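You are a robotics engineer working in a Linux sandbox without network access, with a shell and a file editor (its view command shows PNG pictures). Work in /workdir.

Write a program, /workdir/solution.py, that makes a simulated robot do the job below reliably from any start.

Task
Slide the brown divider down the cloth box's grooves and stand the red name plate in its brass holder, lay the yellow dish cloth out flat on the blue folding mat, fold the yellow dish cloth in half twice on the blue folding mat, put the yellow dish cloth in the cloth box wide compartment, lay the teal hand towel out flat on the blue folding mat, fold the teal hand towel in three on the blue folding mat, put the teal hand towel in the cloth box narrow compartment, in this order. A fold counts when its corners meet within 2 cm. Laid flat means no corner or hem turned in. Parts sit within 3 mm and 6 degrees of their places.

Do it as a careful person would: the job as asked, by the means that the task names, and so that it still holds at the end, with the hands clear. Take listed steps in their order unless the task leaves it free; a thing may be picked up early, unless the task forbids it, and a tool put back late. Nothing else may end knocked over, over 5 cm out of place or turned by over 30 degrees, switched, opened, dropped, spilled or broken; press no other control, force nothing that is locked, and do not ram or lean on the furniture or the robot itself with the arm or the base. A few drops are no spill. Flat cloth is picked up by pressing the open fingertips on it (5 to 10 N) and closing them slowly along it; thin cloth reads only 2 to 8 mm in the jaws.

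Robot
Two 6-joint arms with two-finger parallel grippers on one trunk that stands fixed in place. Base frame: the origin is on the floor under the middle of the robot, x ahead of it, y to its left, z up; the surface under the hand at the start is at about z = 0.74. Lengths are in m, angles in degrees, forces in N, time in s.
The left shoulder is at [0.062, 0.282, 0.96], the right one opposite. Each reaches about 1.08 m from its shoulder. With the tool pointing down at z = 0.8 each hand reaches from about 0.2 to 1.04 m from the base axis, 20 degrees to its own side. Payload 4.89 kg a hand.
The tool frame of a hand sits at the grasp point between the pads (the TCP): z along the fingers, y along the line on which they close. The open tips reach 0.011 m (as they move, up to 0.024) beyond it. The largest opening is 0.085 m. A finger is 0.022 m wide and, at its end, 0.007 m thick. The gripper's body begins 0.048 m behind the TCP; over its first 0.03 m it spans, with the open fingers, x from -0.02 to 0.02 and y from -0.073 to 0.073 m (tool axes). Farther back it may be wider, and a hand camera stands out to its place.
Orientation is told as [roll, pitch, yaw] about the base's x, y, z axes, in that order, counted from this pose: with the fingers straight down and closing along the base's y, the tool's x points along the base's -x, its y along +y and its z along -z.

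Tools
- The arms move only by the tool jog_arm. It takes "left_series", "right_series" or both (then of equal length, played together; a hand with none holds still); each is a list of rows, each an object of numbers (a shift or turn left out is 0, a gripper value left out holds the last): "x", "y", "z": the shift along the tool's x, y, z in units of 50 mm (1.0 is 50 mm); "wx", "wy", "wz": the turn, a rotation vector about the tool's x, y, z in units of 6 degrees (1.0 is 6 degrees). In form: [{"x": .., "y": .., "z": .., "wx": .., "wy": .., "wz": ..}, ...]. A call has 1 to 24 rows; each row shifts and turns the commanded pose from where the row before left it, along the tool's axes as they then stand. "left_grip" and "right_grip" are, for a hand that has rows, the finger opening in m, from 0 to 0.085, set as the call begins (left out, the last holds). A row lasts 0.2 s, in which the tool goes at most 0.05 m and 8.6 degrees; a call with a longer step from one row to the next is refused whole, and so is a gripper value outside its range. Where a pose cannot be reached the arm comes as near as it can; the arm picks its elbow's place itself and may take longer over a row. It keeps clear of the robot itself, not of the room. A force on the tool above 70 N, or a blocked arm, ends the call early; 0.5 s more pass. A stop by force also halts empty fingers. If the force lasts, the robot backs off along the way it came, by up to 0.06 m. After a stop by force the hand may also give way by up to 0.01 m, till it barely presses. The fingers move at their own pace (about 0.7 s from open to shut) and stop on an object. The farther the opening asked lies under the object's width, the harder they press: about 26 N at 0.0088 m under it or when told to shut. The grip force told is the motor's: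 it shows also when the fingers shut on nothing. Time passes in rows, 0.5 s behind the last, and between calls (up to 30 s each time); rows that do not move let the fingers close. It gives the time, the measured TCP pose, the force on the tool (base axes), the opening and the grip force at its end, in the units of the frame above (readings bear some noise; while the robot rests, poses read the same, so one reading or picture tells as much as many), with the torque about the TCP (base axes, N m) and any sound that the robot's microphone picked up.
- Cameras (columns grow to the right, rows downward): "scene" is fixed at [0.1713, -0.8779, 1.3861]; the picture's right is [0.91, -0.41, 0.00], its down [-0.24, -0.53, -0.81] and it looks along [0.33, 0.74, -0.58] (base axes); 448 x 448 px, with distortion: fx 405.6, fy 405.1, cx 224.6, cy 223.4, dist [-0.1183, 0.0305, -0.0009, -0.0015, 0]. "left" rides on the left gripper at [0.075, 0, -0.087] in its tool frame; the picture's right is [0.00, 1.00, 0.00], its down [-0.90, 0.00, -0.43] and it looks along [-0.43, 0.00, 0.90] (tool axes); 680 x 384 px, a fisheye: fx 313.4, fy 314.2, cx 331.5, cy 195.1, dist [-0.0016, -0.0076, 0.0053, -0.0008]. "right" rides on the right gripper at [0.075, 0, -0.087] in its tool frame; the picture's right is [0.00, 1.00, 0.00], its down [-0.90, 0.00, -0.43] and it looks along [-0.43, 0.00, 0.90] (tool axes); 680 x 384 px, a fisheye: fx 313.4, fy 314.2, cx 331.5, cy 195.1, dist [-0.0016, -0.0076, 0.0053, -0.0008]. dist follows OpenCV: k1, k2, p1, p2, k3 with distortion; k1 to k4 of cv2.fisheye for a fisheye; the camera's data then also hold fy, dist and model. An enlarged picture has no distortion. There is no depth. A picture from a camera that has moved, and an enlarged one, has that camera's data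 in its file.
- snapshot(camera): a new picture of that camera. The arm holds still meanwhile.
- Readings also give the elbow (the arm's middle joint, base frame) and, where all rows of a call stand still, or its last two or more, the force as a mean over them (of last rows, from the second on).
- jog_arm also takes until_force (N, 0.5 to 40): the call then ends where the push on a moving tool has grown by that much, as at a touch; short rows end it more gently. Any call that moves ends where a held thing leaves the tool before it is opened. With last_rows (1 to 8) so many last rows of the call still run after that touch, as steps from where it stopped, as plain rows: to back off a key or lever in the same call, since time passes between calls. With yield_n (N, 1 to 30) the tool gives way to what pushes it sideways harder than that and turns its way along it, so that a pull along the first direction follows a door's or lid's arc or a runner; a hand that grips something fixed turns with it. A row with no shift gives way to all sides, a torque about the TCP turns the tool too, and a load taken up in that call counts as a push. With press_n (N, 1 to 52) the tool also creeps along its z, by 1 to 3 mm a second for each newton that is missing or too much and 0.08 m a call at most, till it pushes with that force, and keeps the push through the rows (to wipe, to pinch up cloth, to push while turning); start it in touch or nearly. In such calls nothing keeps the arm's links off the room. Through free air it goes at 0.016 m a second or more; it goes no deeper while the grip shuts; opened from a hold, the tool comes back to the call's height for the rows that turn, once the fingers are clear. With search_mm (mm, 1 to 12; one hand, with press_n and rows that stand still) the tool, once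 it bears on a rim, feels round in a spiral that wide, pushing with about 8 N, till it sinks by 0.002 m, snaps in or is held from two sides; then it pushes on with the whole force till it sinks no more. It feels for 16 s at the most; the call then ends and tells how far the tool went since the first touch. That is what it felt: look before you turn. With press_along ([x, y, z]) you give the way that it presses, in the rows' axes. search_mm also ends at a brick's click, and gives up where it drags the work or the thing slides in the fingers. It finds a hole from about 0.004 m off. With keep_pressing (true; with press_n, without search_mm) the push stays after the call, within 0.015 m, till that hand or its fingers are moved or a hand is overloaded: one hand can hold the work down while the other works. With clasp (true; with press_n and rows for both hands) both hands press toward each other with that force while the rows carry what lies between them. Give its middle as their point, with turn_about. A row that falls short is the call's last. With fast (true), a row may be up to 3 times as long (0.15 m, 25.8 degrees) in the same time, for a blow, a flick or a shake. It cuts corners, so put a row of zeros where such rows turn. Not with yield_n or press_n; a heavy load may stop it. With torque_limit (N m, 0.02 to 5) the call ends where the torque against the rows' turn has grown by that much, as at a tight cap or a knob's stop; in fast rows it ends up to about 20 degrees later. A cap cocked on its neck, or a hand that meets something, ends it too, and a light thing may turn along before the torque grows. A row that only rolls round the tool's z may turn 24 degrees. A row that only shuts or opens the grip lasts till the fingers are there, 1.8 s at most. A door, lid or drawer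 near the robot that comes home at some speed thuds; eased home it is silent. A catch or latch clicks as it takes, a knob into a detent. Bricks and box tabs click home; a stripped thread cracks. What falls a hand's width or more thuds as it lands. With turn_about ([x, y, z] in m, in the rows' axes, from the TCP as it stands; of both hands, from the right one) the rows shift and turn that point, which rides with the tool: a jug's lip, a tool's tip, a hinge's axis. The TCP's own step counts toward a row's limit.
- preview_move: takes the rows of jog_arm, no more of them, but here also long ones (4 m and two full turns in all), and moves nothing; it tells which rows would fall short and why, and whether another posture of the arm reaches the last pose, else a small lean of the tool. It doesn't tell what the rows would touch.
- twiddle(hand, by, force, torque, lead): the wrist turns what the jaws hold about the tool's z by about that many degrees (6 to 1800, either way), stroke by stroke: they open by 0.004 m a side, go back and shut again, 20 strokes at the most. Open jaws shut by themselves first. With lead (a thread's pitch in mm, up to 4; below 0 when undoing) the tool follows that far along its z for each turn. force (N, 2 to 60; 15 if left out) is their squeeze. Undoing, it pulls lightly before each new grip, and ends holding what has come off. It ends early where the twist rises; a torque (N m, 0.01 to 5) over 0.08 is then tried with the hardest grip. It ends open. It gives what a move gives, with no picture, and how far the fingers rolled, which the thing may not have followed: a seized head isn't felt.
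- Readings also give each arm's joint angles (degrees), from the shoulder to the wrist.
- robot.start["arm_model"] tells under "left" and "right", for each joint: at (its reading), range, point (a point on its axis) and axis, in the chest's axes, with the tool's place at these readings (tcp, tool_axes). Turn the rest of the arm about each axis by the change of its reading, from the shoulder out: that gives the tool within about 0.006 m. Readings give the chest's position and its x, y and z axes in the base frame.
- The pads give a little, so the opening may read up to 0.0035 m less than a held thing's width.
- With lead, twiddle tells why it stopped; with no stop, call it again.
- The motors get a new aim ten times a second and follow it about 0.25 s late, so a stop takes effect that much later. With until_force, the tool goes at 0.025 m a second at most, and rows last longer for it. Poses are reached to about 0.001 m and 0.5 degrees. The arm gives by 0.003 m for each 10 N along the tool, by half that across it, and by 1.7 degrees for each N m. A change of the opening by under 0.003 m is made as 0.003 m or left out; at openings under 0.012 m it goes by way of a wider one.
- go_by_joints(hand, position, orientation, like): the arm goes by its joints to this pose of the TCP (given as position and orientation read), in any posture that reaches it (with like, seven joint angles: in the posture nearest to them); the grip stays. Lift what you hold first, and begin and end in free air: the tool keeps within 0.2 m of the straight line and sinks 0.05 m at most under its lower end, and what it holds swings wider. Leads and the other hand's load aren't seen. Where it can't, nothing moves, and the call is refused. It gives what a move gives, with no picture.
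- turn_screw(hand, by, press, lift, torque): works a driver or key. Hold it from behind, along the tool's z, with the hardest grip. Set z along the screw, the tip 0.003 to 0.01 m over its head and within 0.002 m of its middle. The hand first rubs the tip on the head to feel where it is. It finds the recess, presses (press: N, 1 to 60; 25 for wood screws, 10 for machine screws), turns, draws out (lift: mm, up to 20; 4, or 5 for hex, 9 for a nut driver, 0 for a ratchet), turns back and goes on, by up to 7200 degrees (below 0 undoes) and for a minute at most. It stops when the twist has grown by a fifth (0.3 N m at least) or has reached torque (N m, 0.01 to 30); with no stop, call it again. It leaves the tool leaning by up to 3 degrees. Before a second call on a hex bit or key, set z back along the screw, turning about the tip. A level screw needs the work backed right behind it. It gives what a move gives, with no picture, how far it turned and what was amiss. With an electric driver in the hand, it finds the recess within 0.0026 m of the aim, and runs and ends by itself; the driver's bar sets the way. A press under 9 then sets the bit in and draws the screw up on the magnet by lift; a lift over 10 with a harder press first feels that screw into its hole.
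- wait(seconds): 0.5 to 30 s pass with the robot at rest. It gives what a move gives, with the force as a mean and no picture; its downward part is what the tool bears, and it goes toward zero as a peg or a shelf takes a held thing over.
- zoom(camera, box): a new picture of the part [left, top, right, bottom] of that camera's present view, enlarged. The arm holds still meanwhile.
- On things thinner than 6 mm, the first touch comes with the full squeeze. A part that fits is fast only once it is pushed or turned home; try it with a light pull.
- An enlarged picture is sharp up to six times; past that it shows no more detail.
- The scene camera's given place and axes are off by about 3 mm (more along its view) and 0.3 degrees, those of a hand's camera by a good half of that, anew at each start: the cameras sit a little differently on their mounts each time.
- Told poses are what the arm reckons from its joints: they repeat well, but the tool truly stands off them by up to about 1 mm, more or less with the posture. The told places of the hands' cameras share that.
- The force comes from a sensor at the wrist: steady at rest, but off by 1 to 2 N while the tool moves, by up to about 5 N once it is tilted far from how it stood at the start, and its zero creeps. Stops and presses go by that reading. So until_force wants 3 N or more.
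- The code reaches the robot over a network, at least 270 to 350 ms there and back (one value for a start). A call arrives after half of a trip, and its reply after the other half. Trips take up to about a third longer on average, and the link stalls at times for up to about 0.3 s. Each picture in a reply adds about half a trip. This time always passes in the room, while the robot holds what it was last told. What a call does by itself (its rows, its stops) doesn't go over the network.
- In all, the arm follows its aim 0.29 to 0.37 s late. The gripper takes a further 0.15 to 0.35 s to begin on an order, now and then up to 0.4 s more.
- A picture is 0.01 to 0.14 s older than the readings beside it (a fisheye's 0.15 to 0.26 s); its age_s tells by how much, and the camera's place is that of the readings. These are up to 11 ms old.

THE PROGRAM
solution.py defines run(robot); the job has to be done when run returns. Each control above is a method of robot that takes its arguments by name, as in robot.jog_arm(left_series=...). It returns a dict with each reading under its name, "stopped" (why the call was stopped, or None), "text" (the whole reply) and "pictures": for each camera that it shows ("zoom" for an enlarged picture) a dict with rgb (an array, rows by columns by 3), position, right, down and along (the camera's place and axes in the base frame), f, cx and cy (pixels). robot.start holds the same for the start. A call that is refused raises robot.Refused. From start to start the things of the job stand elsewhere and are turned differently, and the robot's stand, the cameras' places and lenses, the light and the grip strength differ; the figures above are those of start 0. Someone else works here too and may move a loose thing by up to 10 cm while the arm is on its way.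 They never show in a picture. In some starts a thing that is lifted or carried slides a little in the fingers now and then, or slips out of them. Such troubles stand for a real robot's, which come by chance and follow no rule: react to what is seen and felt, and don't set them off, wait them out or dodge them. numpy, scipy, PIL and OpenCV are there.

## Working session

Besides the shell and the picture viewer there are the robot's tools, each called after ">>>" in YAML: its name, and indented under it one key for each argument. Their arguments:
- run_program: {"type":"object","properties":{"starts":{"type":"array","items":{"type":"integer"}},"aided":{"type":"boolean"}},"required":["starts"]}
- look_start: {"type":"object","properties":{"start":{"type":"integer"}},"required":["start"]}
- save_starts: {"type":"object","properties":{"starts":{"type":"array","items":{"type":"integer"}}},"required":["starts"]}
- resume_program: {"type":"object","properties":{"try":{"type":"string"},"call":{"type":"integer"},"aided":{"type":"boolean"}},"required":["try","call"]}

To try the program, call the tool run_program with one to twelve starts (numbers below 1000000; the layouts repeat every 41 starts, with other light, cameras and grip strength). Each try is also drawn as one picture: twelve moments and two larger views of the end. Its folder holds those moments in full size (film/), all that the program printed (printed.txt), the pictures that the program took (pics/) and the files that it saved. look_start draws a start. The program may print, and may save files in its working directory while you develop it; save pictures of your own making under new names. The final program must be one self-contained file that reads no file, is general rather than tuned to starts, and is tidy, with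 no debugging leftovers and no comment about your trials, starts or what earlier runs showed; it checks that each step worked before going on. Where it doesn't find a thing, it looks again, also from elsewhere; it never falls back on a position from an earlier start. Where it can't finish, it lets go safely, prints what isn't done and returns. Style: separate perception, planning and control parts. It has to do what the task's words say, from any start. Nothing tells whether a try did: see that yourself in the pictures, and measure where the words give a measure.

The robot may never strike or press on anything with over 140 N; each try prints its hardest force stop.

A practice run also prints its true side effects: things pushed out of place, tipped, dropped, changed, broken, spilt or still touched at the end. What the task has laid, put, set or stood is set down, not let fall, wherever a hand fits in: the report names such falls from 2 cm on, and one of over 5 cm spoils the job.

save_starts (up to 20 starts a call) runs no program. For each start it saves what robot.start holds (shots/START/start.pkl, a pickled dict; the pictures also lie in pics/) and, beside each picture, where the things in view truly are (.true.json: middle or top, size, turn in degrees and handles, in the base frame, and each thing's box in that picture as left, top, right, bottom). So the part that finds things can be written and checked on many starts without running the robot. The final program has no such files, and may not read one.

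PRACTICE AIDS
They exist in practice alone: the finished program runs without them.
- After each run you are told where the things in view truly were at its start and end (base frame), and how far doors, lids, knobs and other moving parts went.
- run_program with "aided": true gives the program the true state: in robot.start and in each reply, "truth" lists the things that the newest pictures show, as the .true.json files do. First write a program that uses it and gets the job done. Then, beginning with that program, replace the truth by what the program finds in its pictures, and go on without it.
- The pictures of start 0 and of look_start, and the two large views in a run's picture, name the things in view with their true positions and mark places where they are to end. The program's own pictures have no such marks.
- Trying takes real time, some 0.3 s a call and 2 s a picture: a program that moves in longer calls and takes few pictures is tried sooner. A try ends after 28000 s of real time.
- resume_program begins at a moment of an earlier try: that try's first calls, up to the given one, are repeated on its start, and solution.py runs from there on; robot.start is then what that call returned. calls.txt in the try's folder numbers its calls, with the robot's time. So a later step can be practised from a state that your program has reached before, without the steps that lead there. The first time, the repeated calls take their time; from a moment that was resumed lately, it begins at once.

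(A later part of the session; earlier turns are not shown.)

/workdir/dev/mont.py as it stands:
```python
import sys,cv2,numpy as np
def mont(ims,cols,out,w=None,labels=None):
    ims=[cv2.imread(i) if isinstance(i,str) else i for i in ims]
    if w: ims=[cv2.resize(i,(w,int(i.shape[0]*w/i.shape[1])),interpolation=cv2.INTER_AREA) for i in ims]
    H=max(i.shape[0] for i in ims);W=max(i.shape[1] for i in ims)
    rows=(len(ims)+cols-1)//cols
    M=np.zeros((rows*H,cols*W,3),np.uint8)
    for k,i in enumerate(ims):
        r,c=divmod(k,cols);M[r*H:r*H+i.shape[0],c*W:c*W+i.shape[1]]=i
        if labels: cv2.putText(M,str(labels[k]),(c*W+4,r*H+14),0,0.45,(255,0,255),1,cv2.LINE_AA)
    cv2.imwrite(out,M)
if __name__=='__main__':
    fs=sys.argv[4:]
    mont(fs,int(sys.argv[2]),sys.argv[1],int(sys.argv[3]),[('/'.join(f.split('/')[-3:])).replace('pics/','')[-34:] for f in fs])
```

```bash
cd /workdir && cat dev/log.py; cat dev/looks.py; python3 dev/looks.py 5 330 runs/079_start23 2>&1 | tail -2; grep -n "NOTE\|LOOK" runs/079_start23/log.txt | cut -c1-260 | head -30
```

```text
import builtins as _b
_LOG=open('log.txt','w')
def print(*a,**k):
    _b.print(*a,file=_LOG,flush=True)
import sys,glob,pickle;sys.path.insert(0,'/workdir/dev')
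from lib import *
from mont import mont
def load_look(f):
    r=pickle.load(open(f,'rb'))
    for d in r['pics']:
        if isinstance(d['rgb'],bytes): d['rgb']=cv2.imdecode(np.frombuffer(d['rgb'],np.uint8),1)
    r['P']=[Picture(d,r['cast']) for d in r['pics']]
    r['cl']=DISH_CLOTH if r['cloth'][0]=='y' else HAND_TOWEL
    r['bx']=Rect(r['box'][0],BOX_SIZE,r['box'][1]) if 'box' in r else Rect(np.array([0.,-2]),BOX_SIZE,0.)
    return r
def shape_of(r): return measure_cloth(r['cl'],r['P'],r['frame'],r.get('z',MAT_Z),r['bx'])
def draw(f,px=300,half=0.22,height=False,centre=None):
    r=load_look(f);z=r.get('z',MAT_Z)
    sh=shape_of(r)
    c=(r['frame'].min(0)+r['frame'].max(0))/2 if centre is None else centre
    if half is None: half=np.ptp(r['frame'],axis=0).max()/2
    ra=Raster([c-half,c+half-1e-6],2*half/px/2)
    im=ra.view(r['P'][0],z)
    im=np.clip(im*(200/np.percentile(im,99)),0,255).astype(np.uint8)[:,:,::-1]
    if height and sh is not None:
        H=sh.raster.read(sh.heights,ra.xy);M=sh.raster.read(sh.mask,ra.xy)>.5
        im=np.where(M[...,None],cv2.applyColorMap(np.clip((H+0.004)/height*255,0,255).astype(np.uint8),cv2.COLORMAP_TURBO),im)
    im=cv2.resize(im,(px,px),interpolation=cv2.INTER_AREA)
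    q=lambda p:tuple(int(v) for v in ((np.array(p[:2])-ra.origin)/ra.step/2)[::-1])
    if r['truth']:
        for p in r['truth']['own_corners']: cv2.circle(im,q(p),2,(0,0,255),-1)
    if sh is not None:
      for v in sh.vertices:
        cv2.circle(im,q(v.point),5,(255,255,255),1)
        if v.cornerness>0.05: cv2.putText(im,'%d'%min(9,v.cornerness*10),q(v.point-0.02*v.inward),0,0.4,(255,255,255),1)
    for p,d in r['pinches']: cv2.line(im,q(p-0.011*d),q(p+0.011*d),(255,0,255),2)
    lab=f.split('start')[1].replace('/look','').replace('.pkl','')+(' %.2f'%r['truth']['lies_open'] if r['truth'] else '')+' c%d'%r['call']+' '+r.get('note','')
    cv2.putText(im,lab,(3,12),0,0.42,(0,255,0),1,cv2.LINE_AA)
    return im
if __name__=='__main__':
    cols=int(sys.argv[1]);px=int(sys.argv[2]);ims=[]
    for g in sys.argv[3:]:
        ims+= [draw(f,px) for f in sorted(glob.glob(g if g.endswith('pkl') else g+'/look*.pkl'))]
        if not g.endswith('pkl'):
            while len(ims)%cols: ims.append(np.zeros((px,px,3),np.uint8))
    mont(ims,cols,'/tmp/m.png')
17:LOOK 0 y call 23 area 0.225 len [117. 167. 133. 138.] cd [11. 20. 21.  6.] sd [10. 10. 12.  6.] ([[0.512, 0.187, 0.741], [0.521, 0.106, 0.741], [0.595, 0.177, 0.742], [0.498, 0.27, 0.741]], 0.25, 0.798)
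25:LOOK 1 y call 29 area 0.226 len [118. 168. 133. 138.] cd [11. 19. 22.  7.] sd [ 7. 12. 12.  6.] ([[0.512, 0.187, 0.741], [0.521, 0.106, 0.741], [0.595, 0.177, 0.742], [0.498, 0.27, 0.741]], 0.25, 0.798)
44:NOTE l9.6/r7.7
63:NOTE l1.9/r3.5
79:LOOK 2 y call 60 area 0.503 len [151. 265. 257. 161.] cd [20. 19. 19.  0.] sd [24.  3.  1. 10.] ([[0.512, -0.145, 0.77], [0.66, -0.28, 0.743], [0.677, -0.276, 0.743], [0.752, -0.037, 0.743]], 0.52, 0.785)
89:LOOK 3 t call 68 area 0.186 len [ 55. 197.  74. 141.] cd [ 1.  8.  1. 13.] sd [ 3. 29.  9.  3.] ([[0.483, -0.19, 0.77], [0.62, -0.088, 0.743], [0.476, -0.237, 0.743], [0.695, -0.165, 0.748]], 0.43, 0.777)
90:NOTE CLEAR
105:NOTE l3.5/r4.8
125:LOOK 4 y call 88 area 0.227 len [214. 225.  69.  74.] cd [ 32.  -1.   2. -11.] sd [20. 15.  4. 26.] ([[0.613, 0.013, 0.769], [0.609, -0.247, 0.743], [0.574, -0.111, 0.743], [0.73, -0.072, 0.743]], 0.26, 0.792)
135:LOOK 5 t call 96 area 0.206 len [131. 183.  74. 268.] cd [21.  3.  4. 78.] sd [11.  6. 71. 52.] ([[0.604, 0.02, 0.743], [0.629, 0.014, 0.754], [0.562, 0.216, 0.775], [0.613, -0.016, 0.759]], 0.25, 0.797)
136:NOTE CLEAR
155:NOTE l3.5/r2.9
175:LOOK 6 y call 118 area 0.249 len [122. 105. 164. 172.] cd [ 6.  4. 32. -2.] sd [11. 22. 24. 15.] ([[0.518, -0.072, 0.743], [0.653, -0.159, 0.748], [0.598, 0.029, 0.743], [0.666, -0.045, 0.769]], 0.28, 0.799)
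192:NOTE l3.8/r4.8
211:NOTE l3.5/r1.6
227:LOOK 7 y call 146 area 0.464 len [269. 118. 181. 218.] cd [ 15.  15.  10. -21.] sd [10.  6.  5. 12.] ([[0.721, -0.169, 0.746], [0.456, -0.235, 0.775], [0.521, -0.017, 0.744], [0.538, -0.151, 0.743]], 0.49, 0.775)
237:LOOK 8 t call 155 area 0.403 len [117. 112. 231. 213.] cd [14. -0. 21. -1.] sd [ 9. 12.  3. 13.] ([[0.692, 0.028, 0.746], [0.78, 0.051, 0.752], [0.624, -0.06, 0.749], [0.477, -0.017, 0.771]], 0.43, 0.783)
238:NOTE CLEAR
255:NOTE l3.5/r3.5
275:LOOK 9 y call 176 area 0.476 len [231. 189. 122. 250.] cd [  6.  -3.  13. -21.] sd [2. 9. 9. 2.] ([[0.725, -0.168, 0.752], [0.485, -0.125, 0.745], [0.539, 0.151, 0.744], [0.596, -0.004, 0.743]], 0.5, 0.778)
290:NOTE l3.5/r5.1
309:NOTE l2.9/r3.2
325:LOOK 10 y call 204 area 0.721 len [239. 269. 187. 261.] cd [19.  4.  3.  2.] sd [5. 8. 1. 9.] ([[0.784, -0.245, 0.751], [0.716, -0.022, 0.744], [0.529, 0.021, 0.774], [0.516, -0.22, 0.743]], 0.74, 0.778)
335:LOOK 11 t call 212 area 0.290 len [ 39. 263. 163. 184.] cd [-4. -4. 38. 15.] sd [-5. 43. 22.  1.] ([[0.603, 0.056, 0.741], [0.673, 0.14, 0.746], [0.566, 0.081, 0.743], [0.539, -0.074, 0.752]], 0.36, 0.777)
336:NOTE CLEAR
353:NOTE l10.9/r4.5
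373:LOOK 12 y call 233 area 0.358 len [124. 166. 187. 247.] cd [  2. -11.  -2.  78.] sd [ 1. 13. 62. 58.] ([[0.699, -0.248, 0.743], [0.607, -0.228, 0.758], [0.665, -0.056, 0.743], [0.526, -0.212, 0.743]], 0.38, 0.792)
383:LOOK 13 t call 241 area 0.319 len [178. 116.  88. 303.] cd [ 2.  0.  8. 33.] sd [ 4.  9. 25. 10.] ([[0.628, 0.056, 0.741], [0.576, 0.233, 0.745], [0.627, 0.134, 0.747], [0.562, -0.074, 0.756]], 0.36, 0.786)
384:NOTE CLEAR
403:NOTE l6.7/r4.5
```

View /tmp/m.png

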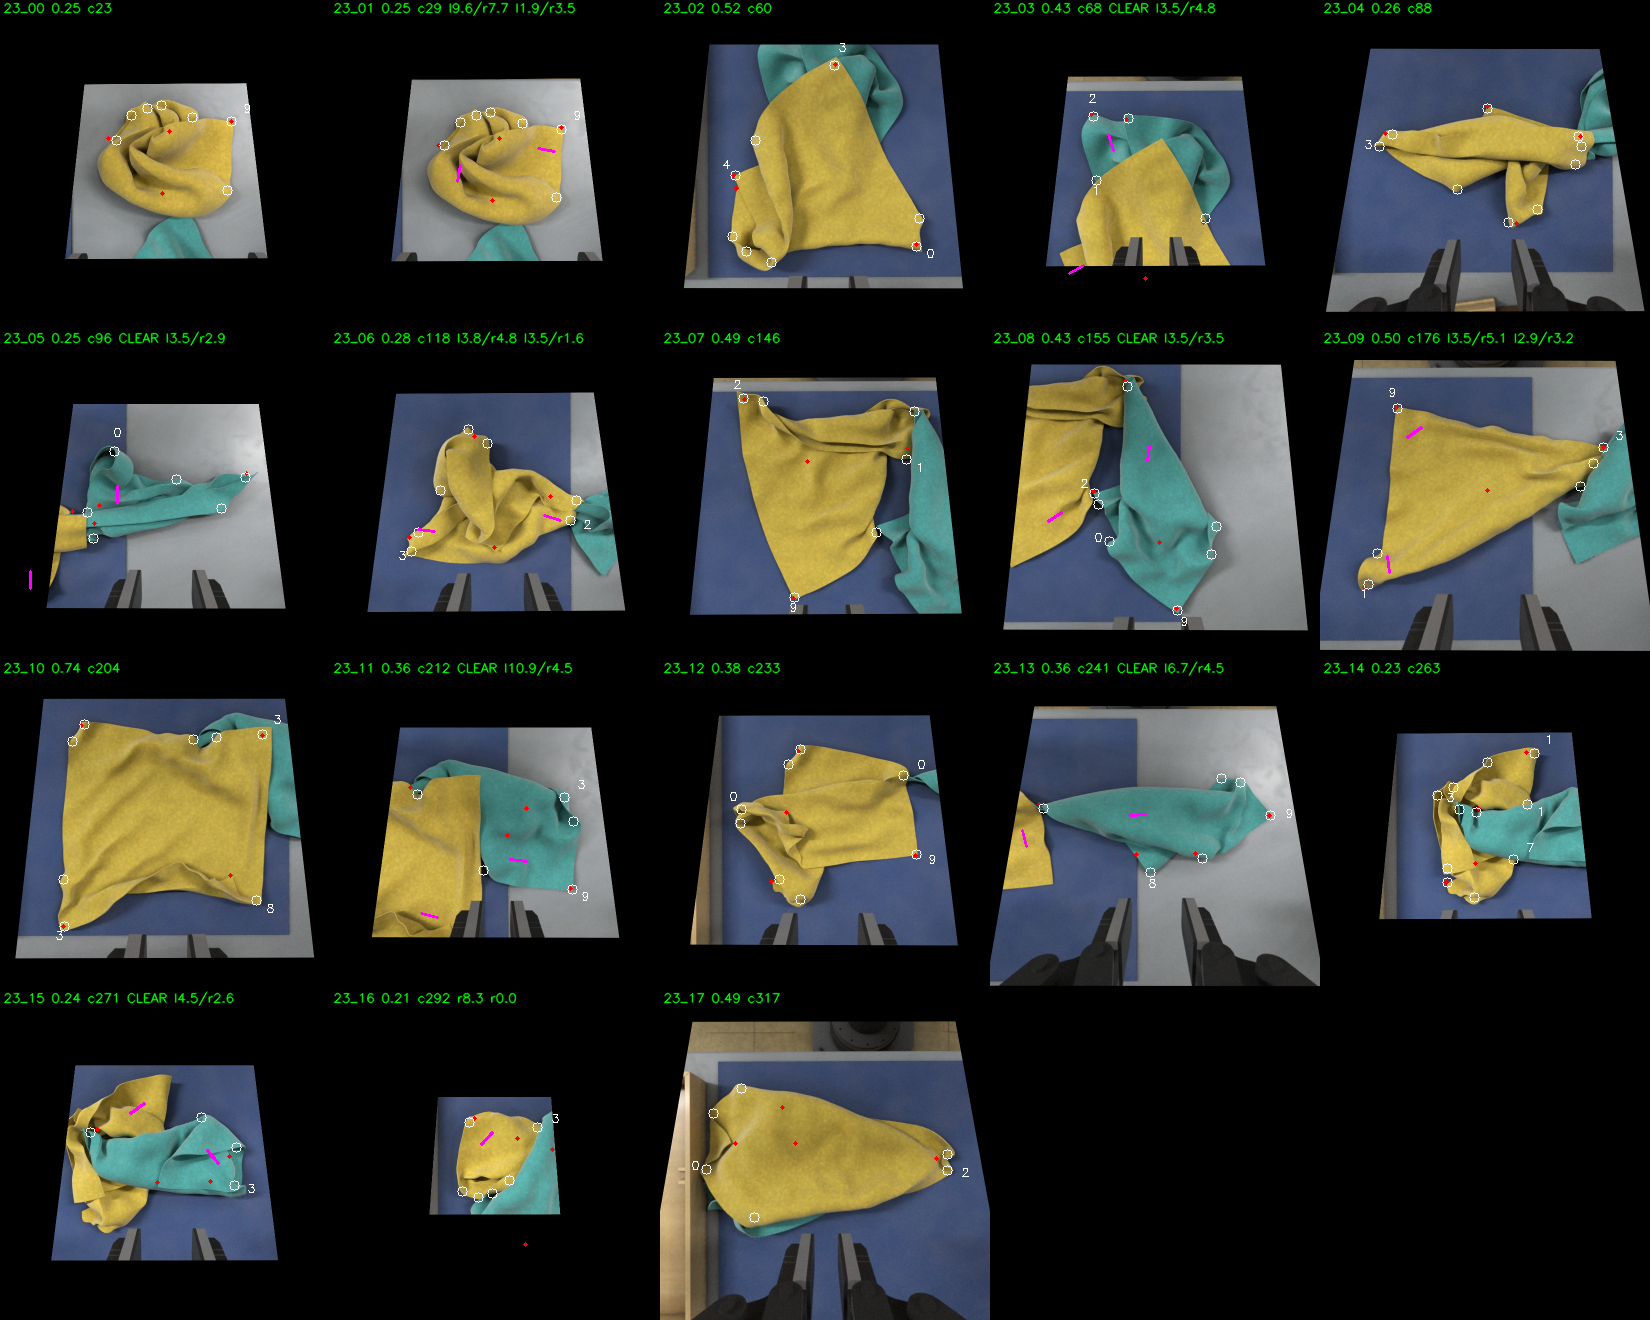

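```bash
cd /workdir && ls -d runs/*start10 runs/*start23; for d in runs/030_start10 runs/031_start10; do ls $d $d/film | head -40; tail -5 $d/printed.txt | cut -c1-200; done
```

```text
runs/030_start10
runs/031_start10
runs/033_start23
runs/034_start23
runs/063_start23
runs/075_start23
runs/076_start23
runs/077_start23
runs/079_start10
runs/079_start23
runs/030_start10:
calls.txt
film
film.png
log.txt
look_00.pkl
look_01.pkl
look_02.pkl
look_03.pkl
look_04.pkl
look_05.pkl
look_06.pkl
pics
printed.txt
solution.py

runs/030_start10/film:
00_0s.png
01_11s.png
02_32s.png
03_48s.png
04_72s.png
05_90s.png
06_109s.png
07_129s.png
08_155s.png
09_172s.png
10_207s.png
11_231s.png
runs/031_start10:
calls.txt
film
film.png
log.txt
look_00.pkl
look_01.pkl
look_02.pkl
look_03.pkl
look_04.pkl
look_05.pkl
look_06.pkl
look_07.pkl
look_08.pkl
look_09.pkl
look_10.pkl
pics
printed.txt
rigid.pkl
solution.py

runs/031_start10/film:
00_0s.png
01_23s.png
02_43s.png
03_76s.png
04_103s.png
05_139s.png
06_169s.png
07_214s.png
08_265s.png
09_335s.png
10_396s.png
11_485s.png
```

View /workdir/runs/031_start10/film.png

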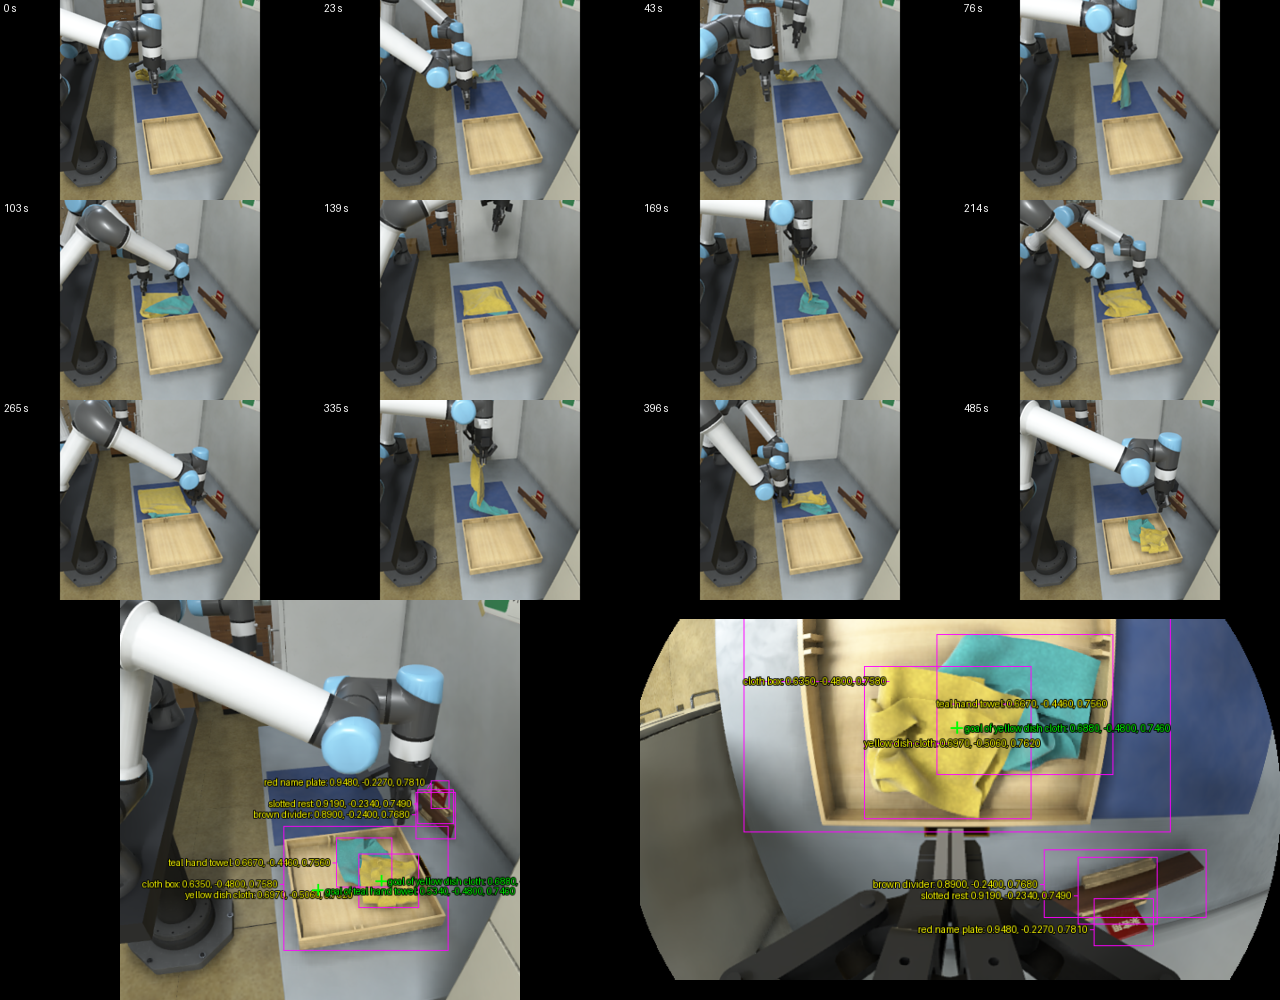

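View /workdir/runs/030_start10/film.png

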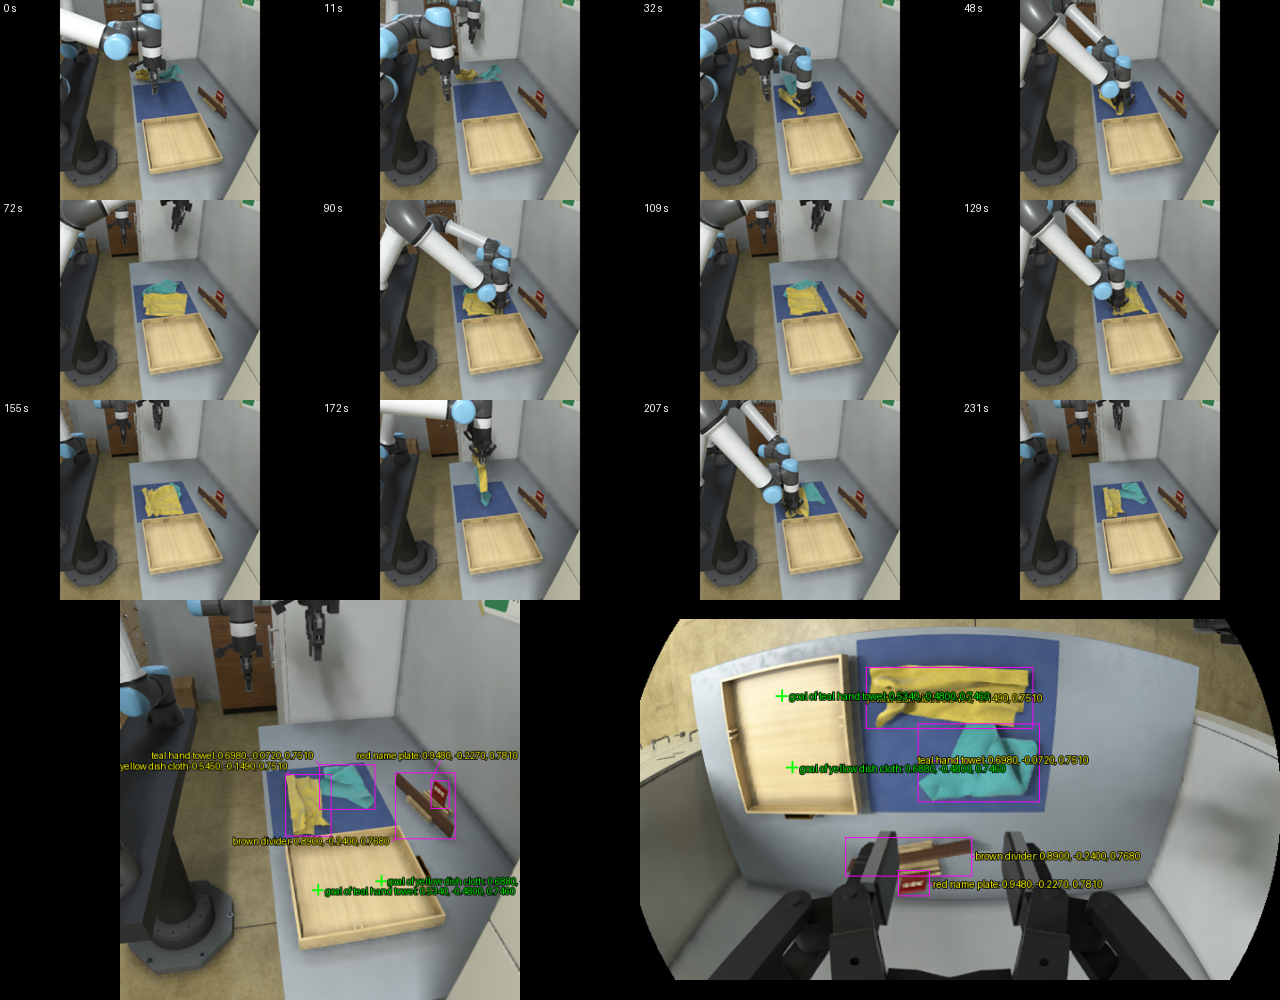

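```bash
cd /workdir && python3 -c "
import cv2,numpy as np
ims=[cv2.imread('runs/%s_start23/film.png'%r)[:600] for r in ('033','034','063','075')]
cv2.imwrite('/tmp/m.png',cv2.resize(np.vstack([np.hstack(ims[:2]),np.hstack(ims[2:])]),None,fx=0.7,fy=0.7,interpolation=cv2.INTER_AREA))"
```

```text
(no output)
```

View /tmp/m.png

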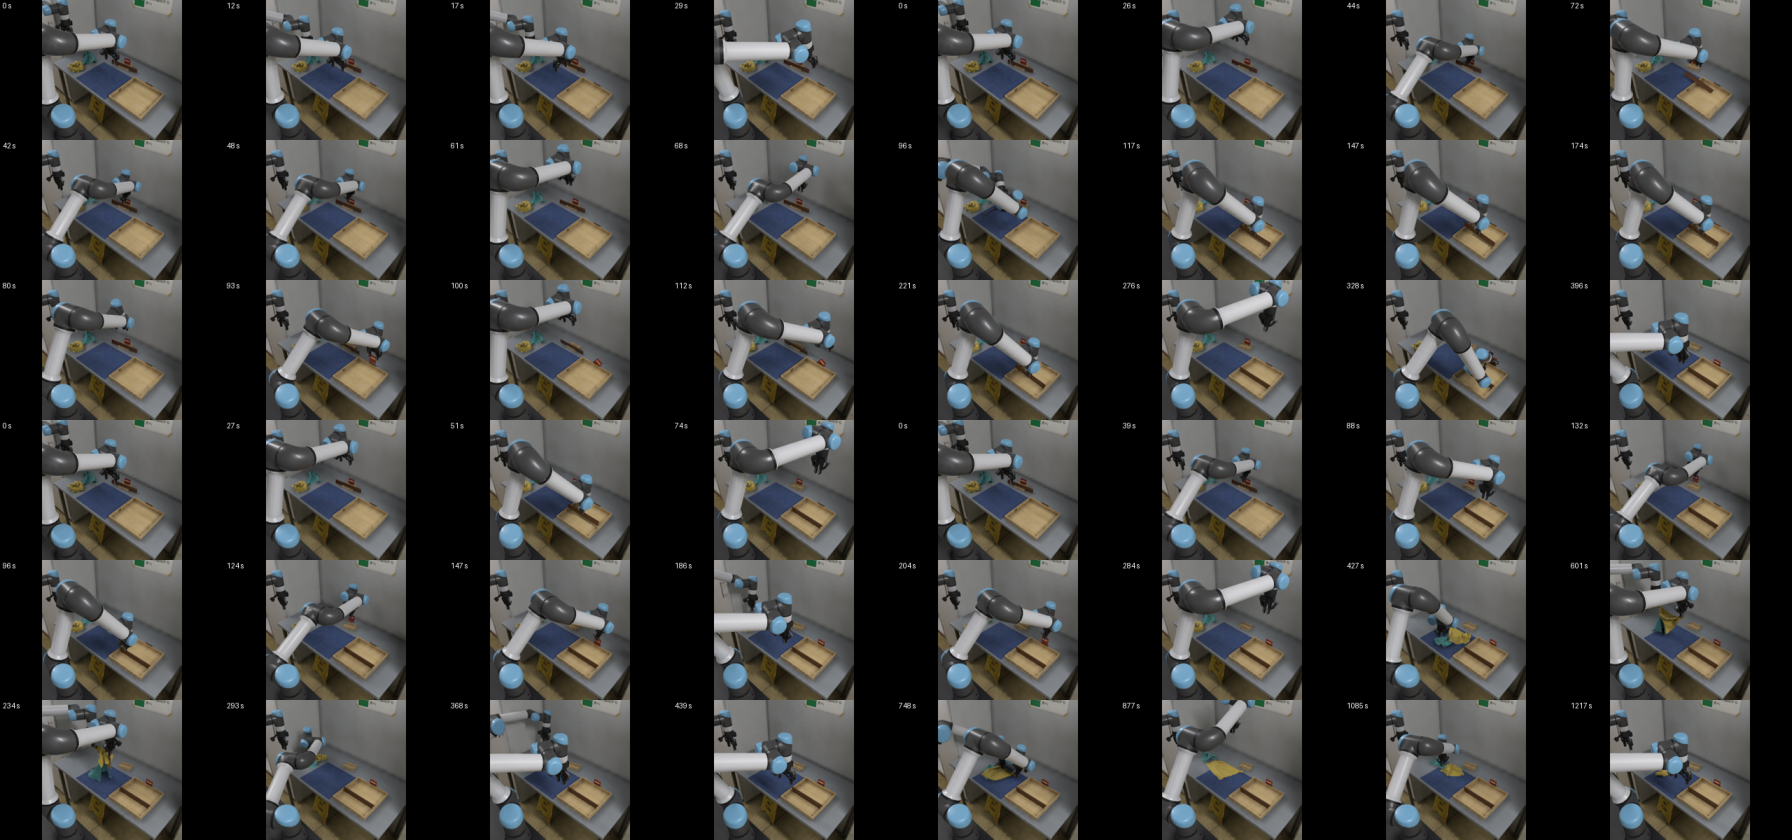

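```bash
cd /workdir && cat dev/fl.py; python3 dev/fl.py runs/079_start{1,5,15,16,2,8,12,17,20,35} 2>&1 | cut -c1-1500
```

```text
# compact list of all looks
import sys,re,ast
for p in sys.argv[1:]:
    print('==',p);out=[];rise=''
    for l in open(p+'/log.txt'):
        if l.startswith('RISE'): rise=re.search(r'\[(.*?)\]',l)[1].replace(' ','')
        elif l.startswith('LOOK'):
            m=re.match(r'LOOK (\d+) (\w) call (\d+) area ([\d.]+) len \[(.*?)\] cd \[(.*?)\] sd \[(.*?)\] (.*)',l)
            try: t=ast.literal_eval(m[8])
            except Exception: t=None
            out.append('%s%s %.2f'%(m[1],m[2],float(m[4]))+(' r[%s] cd%d'%(rise,max(float(x) for x in m[6].split())) if float(m[4])>.88 else ''))
        elif l.startswith('NOTE') and out: out[-1]+=' '+l[5:].strip()
    print(' | '.join(out))
== runs/079_start1
0y 0.20 !NOPATH l1.9 !LOST | 1y 0.21 l4.0/r8.0 l2.4/r0.0 | 2y 0.39 l3.2/r4.0 l3.5/r5.1 | 3y 0.47 l2.4/r2.4 l1.6/r4.0 | 4y 0.80 l2.9/r2.9 l1.6/r1.6 | 5y 0.99 r[3,3,11,2] cd13 s l1.6 | 6y 0.99 r[4,5,6,2] cd4 FLIP l2.4/r5.1 l1.6/r3.5 | 7y 0.48 FLIP l3.2 !PINCH | 8y 0.48 FLIP l6.4 l2.4 | 9y 0.24 TOP s l4.0 | 10y 0.24 TOP s l5.1 | 11y 0.25 OK
== runs/079_start5
0y 0.20 | 1y 0.20 l2.9/r2.9 l2.9/r0.0 | 2y 0.44 l2.4/r4.3 !LOST | 3y 0.76 l2.4/r2.9 l0.0/r1.7 | 4y 0.98 r[2,10,4,3] cd13 s r1.7 | 5y 0.99 r[2,7,3,3] cd5 FLIP l4.3/r2.9 l3.1/r1.7 | 6y 0.49 FLIP l4.1 !PINCH | 7y 0.47 BAD UNFOLD l1.9/r2.9 l0.0/r0.0 | 8y 0.87 l3.1/r3.1 l1.7/r1.7 | 9y 1.02 r[1,11,8,5] cd17 s r1.7 | 10y 1.03 r[0,7,4,4] cd5 FLIP l2.9/r2.9 l1.9/r1.7 | 11y 0.50 FLIP l7.9 l4.8 | 12y 0.24 TOP s l3.6 | 13y 0.24 TOP s l3.1 | 14y 0.24 BAD
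== runs/079_start15
0y 0.24 | 1y 0.24 l2.6 l1.3 | 2y 0.50 l4.8/r0.0 r4.8 !LOST | 3y 0.44 l3.2/r2.6 l8.3/r1.9 | 4y 0.71 l9.0/r5.1 l1.6/r1.9 | 5y 1.01 r[4,0,4,3] cd5 FLIP l2.6/r7.7 l1.6/r1.6 | 6y 0.50 FLIP l6.7 l4.5 | 7y 0.25 OK UNFOLD l3.8/r4.8 l0.0/r0.0 | 8y 0.50 l3.2/r10.2 l1.6/r3.8 | 9y 0.53 l4.8/r5.1 l1.6/r9.6 | 10y 0.98 r[14,4,4,5] cd19 s r1.9 | 11y 1.01 r[4,7,1,3] cd5 l4.5/r3.2 l1.6/r1.9 | 12y 1.00 r[4,5,6,3] cd3 FLIP l5.1/r4.5 l1.6/r1.6 | 13y 0.50 FLIP l9.6 l6.7 | 14y 0.23 TOP s l2.6 | 15y 0.24 OK
== runs/079_start16
0y 0.23 | 1y 0.23 l2.9/r4.0 l1.6/r3.6 | 2y 0.69 l2.9/r3.6 l1.6/r1.6 | 3y 1.01 r[3,6,7,3] cd7 FLIP l2.9/r2.9 l1.6/r1.6 | 4y 0.50 FLIP l6.7 l2.4 | 5y 0.25 OK UNFOLD l2.9/r2.4 l0.0/r0.0 | 6y 0.50 l4.3/r4.0 l1.6/r1.6 | 7y 0.85 l2.9/r3.2 l1.6/r1.6 | 8y 0.98 r[7,7,3,5] cd4 FLIP l2.4/r2.9 l1.6/r1.6 | 9y 0.50 FLIP l6.5 l2.4 | 10y 0.25 TOP s l10.3 | 11y 0.24 TOP s l3.2 | 12y 0.24 BAD
== runs/079_start2
0y 0.18 l2.9/r2.9 l2.0/r6.5 | 1y 0.63 l0.0/r4.0 l4.9 l2.3/r1.6 | 2y 0.95 r[3,3,10,7] cd6 FIX | 3y 0.95 r[3,4,6,6] cd5 FIX FIX | 4y 0.95 r[3,2,3,6] cd4 l2.9/r2.3 l1.6/r1.6 | 5y 1.00 r[1,3,1,3] cd6 FLIP l2.9/r2.3 l1.6/r1.6 | 6y 0.51 FLIP l6.8 l4.3 | 7y 0.25 TOP s l2.3 | 8y 0.25 OK UNFOLD l2.9/r2.0 l0.0/r0.0 | 9y 0.56 l2.9/r2.3 l2.0/r2.3 | 10y 0.83 l3.6/r3.2 l0.0/r2.0 | 11y 0.95 r[8,11,2,7] cd6 FIX FIX | 12y 0.96 r[7,8,1,5] cd5 FIX | 13y 0.95 r[8,11,2,6] cd5
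== runs/079_start8
0y 0.23 l3.2/r8.0 l1.7/r2.3 | 1y 0.72 l2.7/r2.3 l1.7/r1.7 | 2y 1.01 r[4,0,4,6] cd5 FLIP l2.7/r3.6 l1.7/r2.3 | 3y 0.49 FLIP l3.6 !PINCH | 4y 0.47 BAD UNFOLD l3.2/r4.0 l0.0/r3.6 | 5y 0.85 l2.7/r8.0 l2.1/r1.7 | 6y 1.02 r[3,10,3,5] cd8 l3.2/r2.7 l1.7/r1.7 | 7y 1.01 r[1,4,4,5] cd6 FLIP l2.7/r2.3 l2.1/r1.7 | 8y 0.50 FLIP l6.1 l2.7 | 9y 0.24 OK
== runs/079_start12
0y 0.25 l2.7/r3.2 l1.7/r2.1 | 1y 0.80 l3.2/r3.2 l1.7/r2.1 | 2y 1.02 r[6,2,1,3] cd3 FLIP l3.6/r2.7 l2.1/r2.1 | 3y 0.51 FLIP l6.3 l2.3 | 4y 0.24 OK UNFOLD l2.7/r3.6 | 5y 0.18 r8.0 r3.2 | 6y 0.37 l4.8/r5.3 l3.2/r6.3 | 7y 0.29 l6.3/r3.6 l8.4/r4.8 | 8y 0.76 l2.3/r8.4 l7.1/r0.0 | 9y 0.76 l4.0/r2.1 l2.1/r0.0 | 10y 0.96 r[7,9,0,12] cd16 s r2.1 | 11y 0.98 r[6,6,3,6] cd18
== runs/079_start17
0y 0.23 l3.6/r3.9 l1.6/r5.2 | 1y 0.73 l2.9/r3.6 l1.6/r1.6 | 2y 1.00 r[5,0,2,4] cd3 FLIP l4.7/r3.1 l1.6/r1.6 | 3y 0.51 FLIP l4.7 l2.9 | 4y 0.25 OK UNFOLD l3.1/r2.1 l2.3/r0.0 | 5y 0.50 l3.6/r3.1 l1.6/r0.0 | 6y 0.84 l4.7/r2.9 l1.6/r1.6 | 7y 1.00 r[3,6,4,3] cd3 FLIP l3.1/r2.9 l1.6/r1.6 | 8y 0.50 FLIP l4.4 !PINCH | 9y 0.47 FLIP r3.1 !PINCH | 10y 0.46 BAD
== runs/079_start20
0y 0.23 l2.7 l1.6 | 1y 0.58 l2.7/r2.4 l0.0/r1.6 | 2y 0.96 r[3,0,2,20] cd9 FIX FIX | 3y 0.97 r[0,-1,0,9] cd5 FIX FIX | 4y 0.99 r[0,0,1,3] cd5 l3.2/r2.7 l1.6/r1.6 | 5y 1.01 r[4,2,1,3] cd2 FLIP l2.4/r2.4 l1.6/r2.0 | 6y 0.50 FLIP l5.6 l2.4 | 7y 0.25 OK UNFOLD l2.7/r6.0 l0.0/r2.0 | 8y 0.50 l3.6/r4.4 l0.0/r1.6 | 9y 0.84 l3.6/r2.7 l1.6/r1.6 | 10y 1.00 r[4,4,5,4] cd4 FLIP l3.2/r2.7 l1.6/r2.0 | 11y 0.51 FLIP l6.4 l2.4 | 12y 0.24 OK
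== runs/079_start35
0y 0.22 l2.0/r3.7 l2.0/r8.2 | 1y 0.67 l3.1/r8.2 l1.7/r1.7 | 2y 1.01 r[3,5,3,1] cd4 FLIP l2.7/r2.4 l1.7/r1.7 | 3y 0.51 FLIP l6.1 l2.4 | 4y 0.25 OK UNFOLD l3.1/r3.7 l0.0/r0.0 | 5y 0.52 l2.4/r9.5 l2.0/r2.4 | 6y 0.89 r[8,22,2,4] cd10 l2.7/r4.8 l2.4/r2.4 | 7y 0.96 r[13,4,3,10] cd4 FIX FIX | 8y 0.94 r[11,5,2,12] cd4 l2.4/r9.5 l1.7/r2.0 | 9y 0.99 r[9,7,9,2] cd4 l9.2/r3.1 l1.7/r1.7 | 10y 1.00 r[4,6,7,4] cd7 FLIP l4.1/r2.7 l1.7/r2.0 | 11y 0.50 FLIP l6.5 l3.1 | 12y 0.25 TOP s l4.4 | 13y 0.24 TOP s l2.7 | 14y 0.23 BAD
```

```bash
cd /workdir && cat src/16_cloth.py; cat dev/pk.py
```

```text
# =============================================================================
# Perception: cloth
# =============================================================================

@dataclass(frozen=True)
class Cloth:
    name: str
    side: float
    bite: float               # the least length that doubles up between the fingers
    sure_colour: object
    edge_colour: object
    colour_on_wood: object


DISH_CLOTH = Cloth("yellow dish cloth", 0.284, 0.0355, is_yellow, is_yellowish, is_deep_yellow)
HAND_TOWEL = Cloth("teal hand towel", 0.245, 0.0375, is_teal, is_tealish, is_tealish)


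def cloth_mask(cloth, raster, image, box):
    """Where the cloth is in a top view; or None."""
    colours = chroma(image)
    possible = cloth.colour_on_wood(*colours) | (box.overhang(raster.xy) > 0.02)
    sure = cv2.morphologyEx(np.uint8(possible & cloth.sure_colour(*colours)), cv2.MORPH_CLOSE, raster.disc(0.003))
    core = raster.blob(sure, 0.008, 0.002)
    if core is None:
        return None
    near = cv2.dilate(np.uint8(core), raster.disc(0.014)) > 0
    return raster.blob(core | (near & possible & cloth.edge_colour(*colours)), 0.0015, 0.002)


def weave(image, mask):
    """The cloth's fine pattern at even contrast, zero off the cloth."""
    inside = np.float32(cv2.erode(np.uint8(mask), np.ones((5, 5), np.uint8)))

    def smooth(values, sigma):
        return cv2.GaussianBlur(values * inside, (0, 0), sigma) / (cv2.GaussianBlur(inside, (0, 0), sigma) + 1e-4)

    shade = np.log(image.sum(axis=2) + 10.0)
    detail = smooth(shade, 0.9) - smooth(shade, 3.0)
    return inside * detail / np.sqrt(smooth(detail ** 2, 3.0) + 1e-7)


def height_map(raster, pictures, images, masks, z):
    """The cloth's height over the plane z at each cell of the first view, by a plane sweep."""
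    weaves = [weave(image, mask) for image, mask in zip(images, masks)]
    heights = np.arange(-0.006, 0.062, 0.001)
    eye = pictures[0].position
    agreement = []
    for height in heights:
        total, squares = weaves[0].copy(), weaves[0] ** 2
        for picture, pattern in zip(pictures[1:], weaves[1:]):
            other = picture.position
            shrink, grow = 1 - height / (eye[2] - z), 1 / (1 - height / (other[2] - z))
            corner = other[:2] + (eye[:2] + (raster.origin - eye[:2]) * shrink - other[:2]) * grow
            row, column = (corner - raster.origin) / raster.step
            warp = np.array([[shrink * grow, 0, column], [0, shrink * grow, row]])
            moved = cv2.warpAffine(pattern, warp, raster.shape[::-1], flags=cv2.INTER_CUBIC | cv2.WARP_INVERSE_MAP)
            total += moved
            squares += moved ** 2
        agreement.append(cv2.GaussianBlur(total ** 2 - squares, (0, 0), 0.003 / raster.step))
    best = cv2.medianBlur(np.uint8(np.argmax(agreement, axis=0)), 7)
    return np.where(masks[0], heights[best], 0.0)


@dataclass
class Vertex:
    """A point where the cloth's outline turns outward."""
    index: int                # along the outline
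    point: np.ndarray
    legs: tuple               # the outline's directions from it, ahead and back
    angle: float
    blunt: float              # how far the tip is rounded off
    height: float             # of the cloth just behind it

    @property
    def inward(self):
        return unit(self.legs[0] + self.legs[1])

    @property
    def cornerness(self):
        """How much this looks like one of the cloth's own corners, lying free."""
        square = ramp(abs(self.angle - 90.0), 22.0, 8.0) * ramp(self.blunt, 0.004, 0.002)
        return square * (0.35 + 0.65 * ramp(self.height, 0.016, 0.007))


class ClothShape:
    """A cloth as it lies: outline, heights and the vertices of the outline."""

    def __init__(self, raster, mask, heights, eye, z):
        self.raster, self.mask, self.heights, self.z = raster, mask, heights, z
        self.seen = raster.outline(mask)
        ahead = np.roll(self.seen, -4, axis=0) - np.roll(self.seen, 4, axis=0)
        self.inward = left_of(ahead.T).T / np.linalg.norm(ahead, axis=1, keepdims=True).clip(1e-9)
        rim = raster.read(heights, self.seen + 0.005 * self.inward)
        self.rim = ndimage.median_filter(rim, 11, mode="wrap")
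        parallax = 1 - ndimage.gaussian_filter1d(self.rim.clip(0), 4, mode="wrap") / (eye[2] - z)
        self.outline = eye[:2] + (self.seen - eye[:2]) * parallax[:, None]
        self.area = cv2.contourArea(np.float32(self.outline))
        self.centre, self.loft = raster.xy[mask].mean(axis=0), float(np.percentile(heights[mask], 99))
        self.bounds, self.sheet = Rect.around(self.outline), Sheet(self.outline)
        self.turn = self._turning(10)
        peaks = (self.turn == ndimage.maximum_filter1d(self.turn, 25, mode="wrap")) & (self.turn > 28.0)
        self.vertices = [self._vertex(index) for index in np.flatnonzero(peaks)]

    def _turning(self, span):
        """Degrees by which the outline turns at each point, outward vertices positive."""
        before = self.seen - np.roll(self.seen, span, axis=0)
        after = np.roll(self.seen, -span, axis=0) - self.seen
        return np.degrees(np.arctan2(np.sum(left_of(before.T).T * after, axis=1), np.sum(before * after, axis=1)))

    def _vertex(self, index):
        legs = []
        for way in (1, -1):
            points = self.seen.take(index + way * np.arange(4, 24), axis=0, mode="wrap")
            legs.append((points.mean(axis=0), unit(points[10:].mean(axis=0) - points[:10].mean(axis=0))))
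        (_, ahead), (_, back) = legs
        apex = crossing(*legs)
        behind = self.mask & (np.linalg.norm(self.raster.xy - self.seen[index], axis=-1) < 0.03)
        return Vertex(index, self.outline[index], (ahead, back), abs(wrap(bearing(back) - bearing(ahead))),
                      float(np.linalg.norm(self.seen - apex, axis=1).min()),
                      float(np.percentile(self.heights[behind], 70)))

    def height_near(self, xy):
        return float(np.percentile(self.raster.read(self.heights, xy + 0.008 * direction(np.arange(0.0, 360.0, 30.0)).T), 75))

    def peak(self, corner, reach=0.012, share=90):
        """How high the cloth stands at a corner."""
        distances = np.linalg.norm(self.raster.xy[self.mask] - corner, axis=1)
        return float(np.percentile(self.heights[self.mask][distances < distances.min() + reach], share))

    def rise(self, corner):
        """How far a corner stands up over the rest of the cloth."""
        return self.peak(corner, 0.02, 85) - float(np.median(self.heights[self.mask]))

    def edge_end(self, vertex, way):
        """Steps from a vertex to where the outline next kinks, in or out."""
        turn = self.turn.take(vertex.index + way * np.arange(len(self.seen) // 2), mode="wrap")
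        kinks = np.flatnonzero((turn[15:] > 28.0) | (turn[15:] < -22.0)) + 15
        if not len(kinks):
            return len(turn)
        return int(kinks[0] + np.argmax(np.sign(turn[kinks[0]]) * turn[kinks[0]:kinks[0] + 14]))


class Sheet:
    """The four straight sides that best fit an outline. Side k runs from corner k to corner k + 1."""

    def __init__(self, outline):
        self.outline = outline
        bounds = Rect.around(outline)
        self.corners = bounds.corners()
        for _ in range(2):
            lines = [self._line(side, 0.4 * bounds.size.min()) for side in range(4)]
            self.corners = np.array([crossing(lines[k - 1], lines[k]) for k in range(4)])
        self.centre = self.corners.mean(axis=0)
        self.lengths = np.linalg.norm(np.roll(self.corners, -1, axis=0) - self.corners, axis=1)

    def ends(self, side):
        return self.corners[side % 4], self.corners[(side + 1) % 4]

    def inward(self, side):
        start, end = self.ends(side)
        return left_of(unit(end - start))

    def depth(self, side):
        """How far it is from a side to the opposite one."""
        return (self.lengths[side % 4 - 1] + self.lengths[(side + 1) % 4]) / 2

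    def side_facing(self, way):
        return min(range(4), key=lambda side: self.inward(side) @ way)

    def corner_toward(self, way):
        return self.corners[np.argmax(self.corners @ way)]

    def edge(self, side, offset=0.0):
        """Where the outline runs at a side, that far along from the side's middle."""
        middle, inward = np.mean(self.ends(side), axis=0), self.inward(side)
        aside = np.abs((self.outline - middle) @ left_of(inward) + offset)
        beside = self.outline[aside < aside.min() + 0.006]
        return middle - offset * left_of(inward) + np.min((beside - middle) @ inward) * inward

    def hem(self, side, offset):
        """Where that point of the outline would lie if the hem were pressed flat."""
        edge, inward = self.edge(side, offset), self.inward(side)
        return edge - max(0.0, (edge - self.corners[side % 4]) @ inward - 0.0015) * inward

    def _line(self, side, band):
        start, end = self.ends(side)
        share = (self.outline - start) @ (end - start) / max(distance(start, end) ** 2, 1e-9)
        points = self.outline[(np.abs(share - 0.5) < 0.42) & ((self.outline - start) @ self.inward(side) < band)]
        if len(points) < 5:
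            return start, end - start
        line = cv2.fitLine(np.float32(1000 * points), cv2.DIST_HUBER, 0, 0.01, 0.001).ravel()
        return line[2:] / 1000.0, line[:2]

    def full_square(self, side):
        """The corners of the square of that size which holds the outline and runs along most of it."""
        def misfit(square):
            outside = square.overhang(self.outline[::4])
            return np.mean(np.log1p((outside / 0.0015) ** 2) + outside.clip(0) / 0.001)

        squares = [Rect(self.corners[k] + side / 2 * np.sign((self.centre - self.corners[k]) @ axes.T) @ axes,
                        np.array([side, side]), bearing(axes[0]))
                   for k in range(4) for axes in (np.array([self.inward(j), left_of(self.inward(j))]) for j in (k - 1, k))]
        best = min(squares, key=misfit)
        x, y, yaw = minimize(lambda p: misfit(Rect(best.centre + p[:2] / 200, best.size, best.yaw + p[2])), np.zeros(3),
                             method="Powell").x
        return Rect(best.centre + np.array([x, y]) / 200, best.size, best.yaw + yaw).corners()

    @property
    def corner_dents(self):
        return outside(self.outline, self.corners)

    @property
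    def side_dents(self):
        return np.array([outside(self.outline, np.linspace(*self.ends(side), 31)[3:-3]).max() for side in range(4)])


def corner_gap(cloth, shape, parts):
    """How far the corners of a cloth folded into so many parts along and across may be from meeting, by its outline."""
    sheet = shape.sheet
    parts = np.roll(np.tile(parts, 2), int(np.argmax([sheet.depth(1), sheet.depth(0)])))
    gaps = np.abs(sheet.lengths - cloth.side / parts) * np.where(parts > 1, 2.0, 1.4)
    return max(gaps.max(), 4.0 * sheet.side_dents.max(), 2.0 * sheet.corner_dents.max())


def measure_cloth(cloth, pictures, region, z, box):
    """The ClothShape in a region seen from several places; or None if the views do not agree on it."""
    coarse = Raster(region, 0.002)
    found = cloth_mask(cloth, coarse, coarse.view(pictures[0], z), box)
    if found is None:
        return None
    raster = Raster(coarse.xy[found], 0.0007, margin=0.025)
    images = [raster.view(picture, z) for picture in pictures]
    masks = [cloth_mask(cloth, raster, image, box) for image in images]
    if any(mask is None or np.mean(mask[masks[0]]) < 0.8 for mask in masks):
        return None
    return ClothShape(raster, masks[0], height_map(raster, pictures, images, masks, z), pictures[0].position, z)


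def spot_cloth(cloth, picture, mat, box):
    """The rough outline of a cloth anywhere on the table; or None."""
    raster = Raster(table_top(mat).corners(0.01), 0.002)
    mask = cloth_mask(cloth, raster, raster.view(picture, MAT_Z + 0.005), box)
    return None if mask is None else raster.outline(mask, 0.005)

import sys,glob,pickle,re;sys.path.insert(0,'/workdir/dev')
from looks import *
for d in sys.argv[1:]:
    fs=sorted(glob.glob(d+'/look*.pkl'))
    for k,f in enumerate(fs[:-1]):
        r=pickle.load(open(f,'rb'))
        if r['cloth'][0]=='y' and 'FLIP' in r['note'] and '/' not in r['note'] and 'NOPATH' not in r['note']:
            o=[]
            for g in fs[k+1:k+3]:
                q=load_look(g);sh=shape_of(q)
                if not q['truth'] or sh is None: continue
                c=np.array(q['truth']['own_corners']);cc=sh.sheet.corner_toward(c.mean(0)[:2]-sh.centre)
                o.append('Q%.0f/%.0f top%.0f peak%.0f gap%.0f %s'%(1000*max(distance(a,b) for a in c for b in c),1000*max(distance(a[:2],b[:2]) for a in c for b in c),1000*(c[:,2].max()-q['z']),1000*sh.peak(cc),1000*corner_gap(DISH_CLOTH,sh,(2,2)),q['note'][:16]))
            print(d[5:],r['note'].replace('LOOSE ',''),' | '.join(o))
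```

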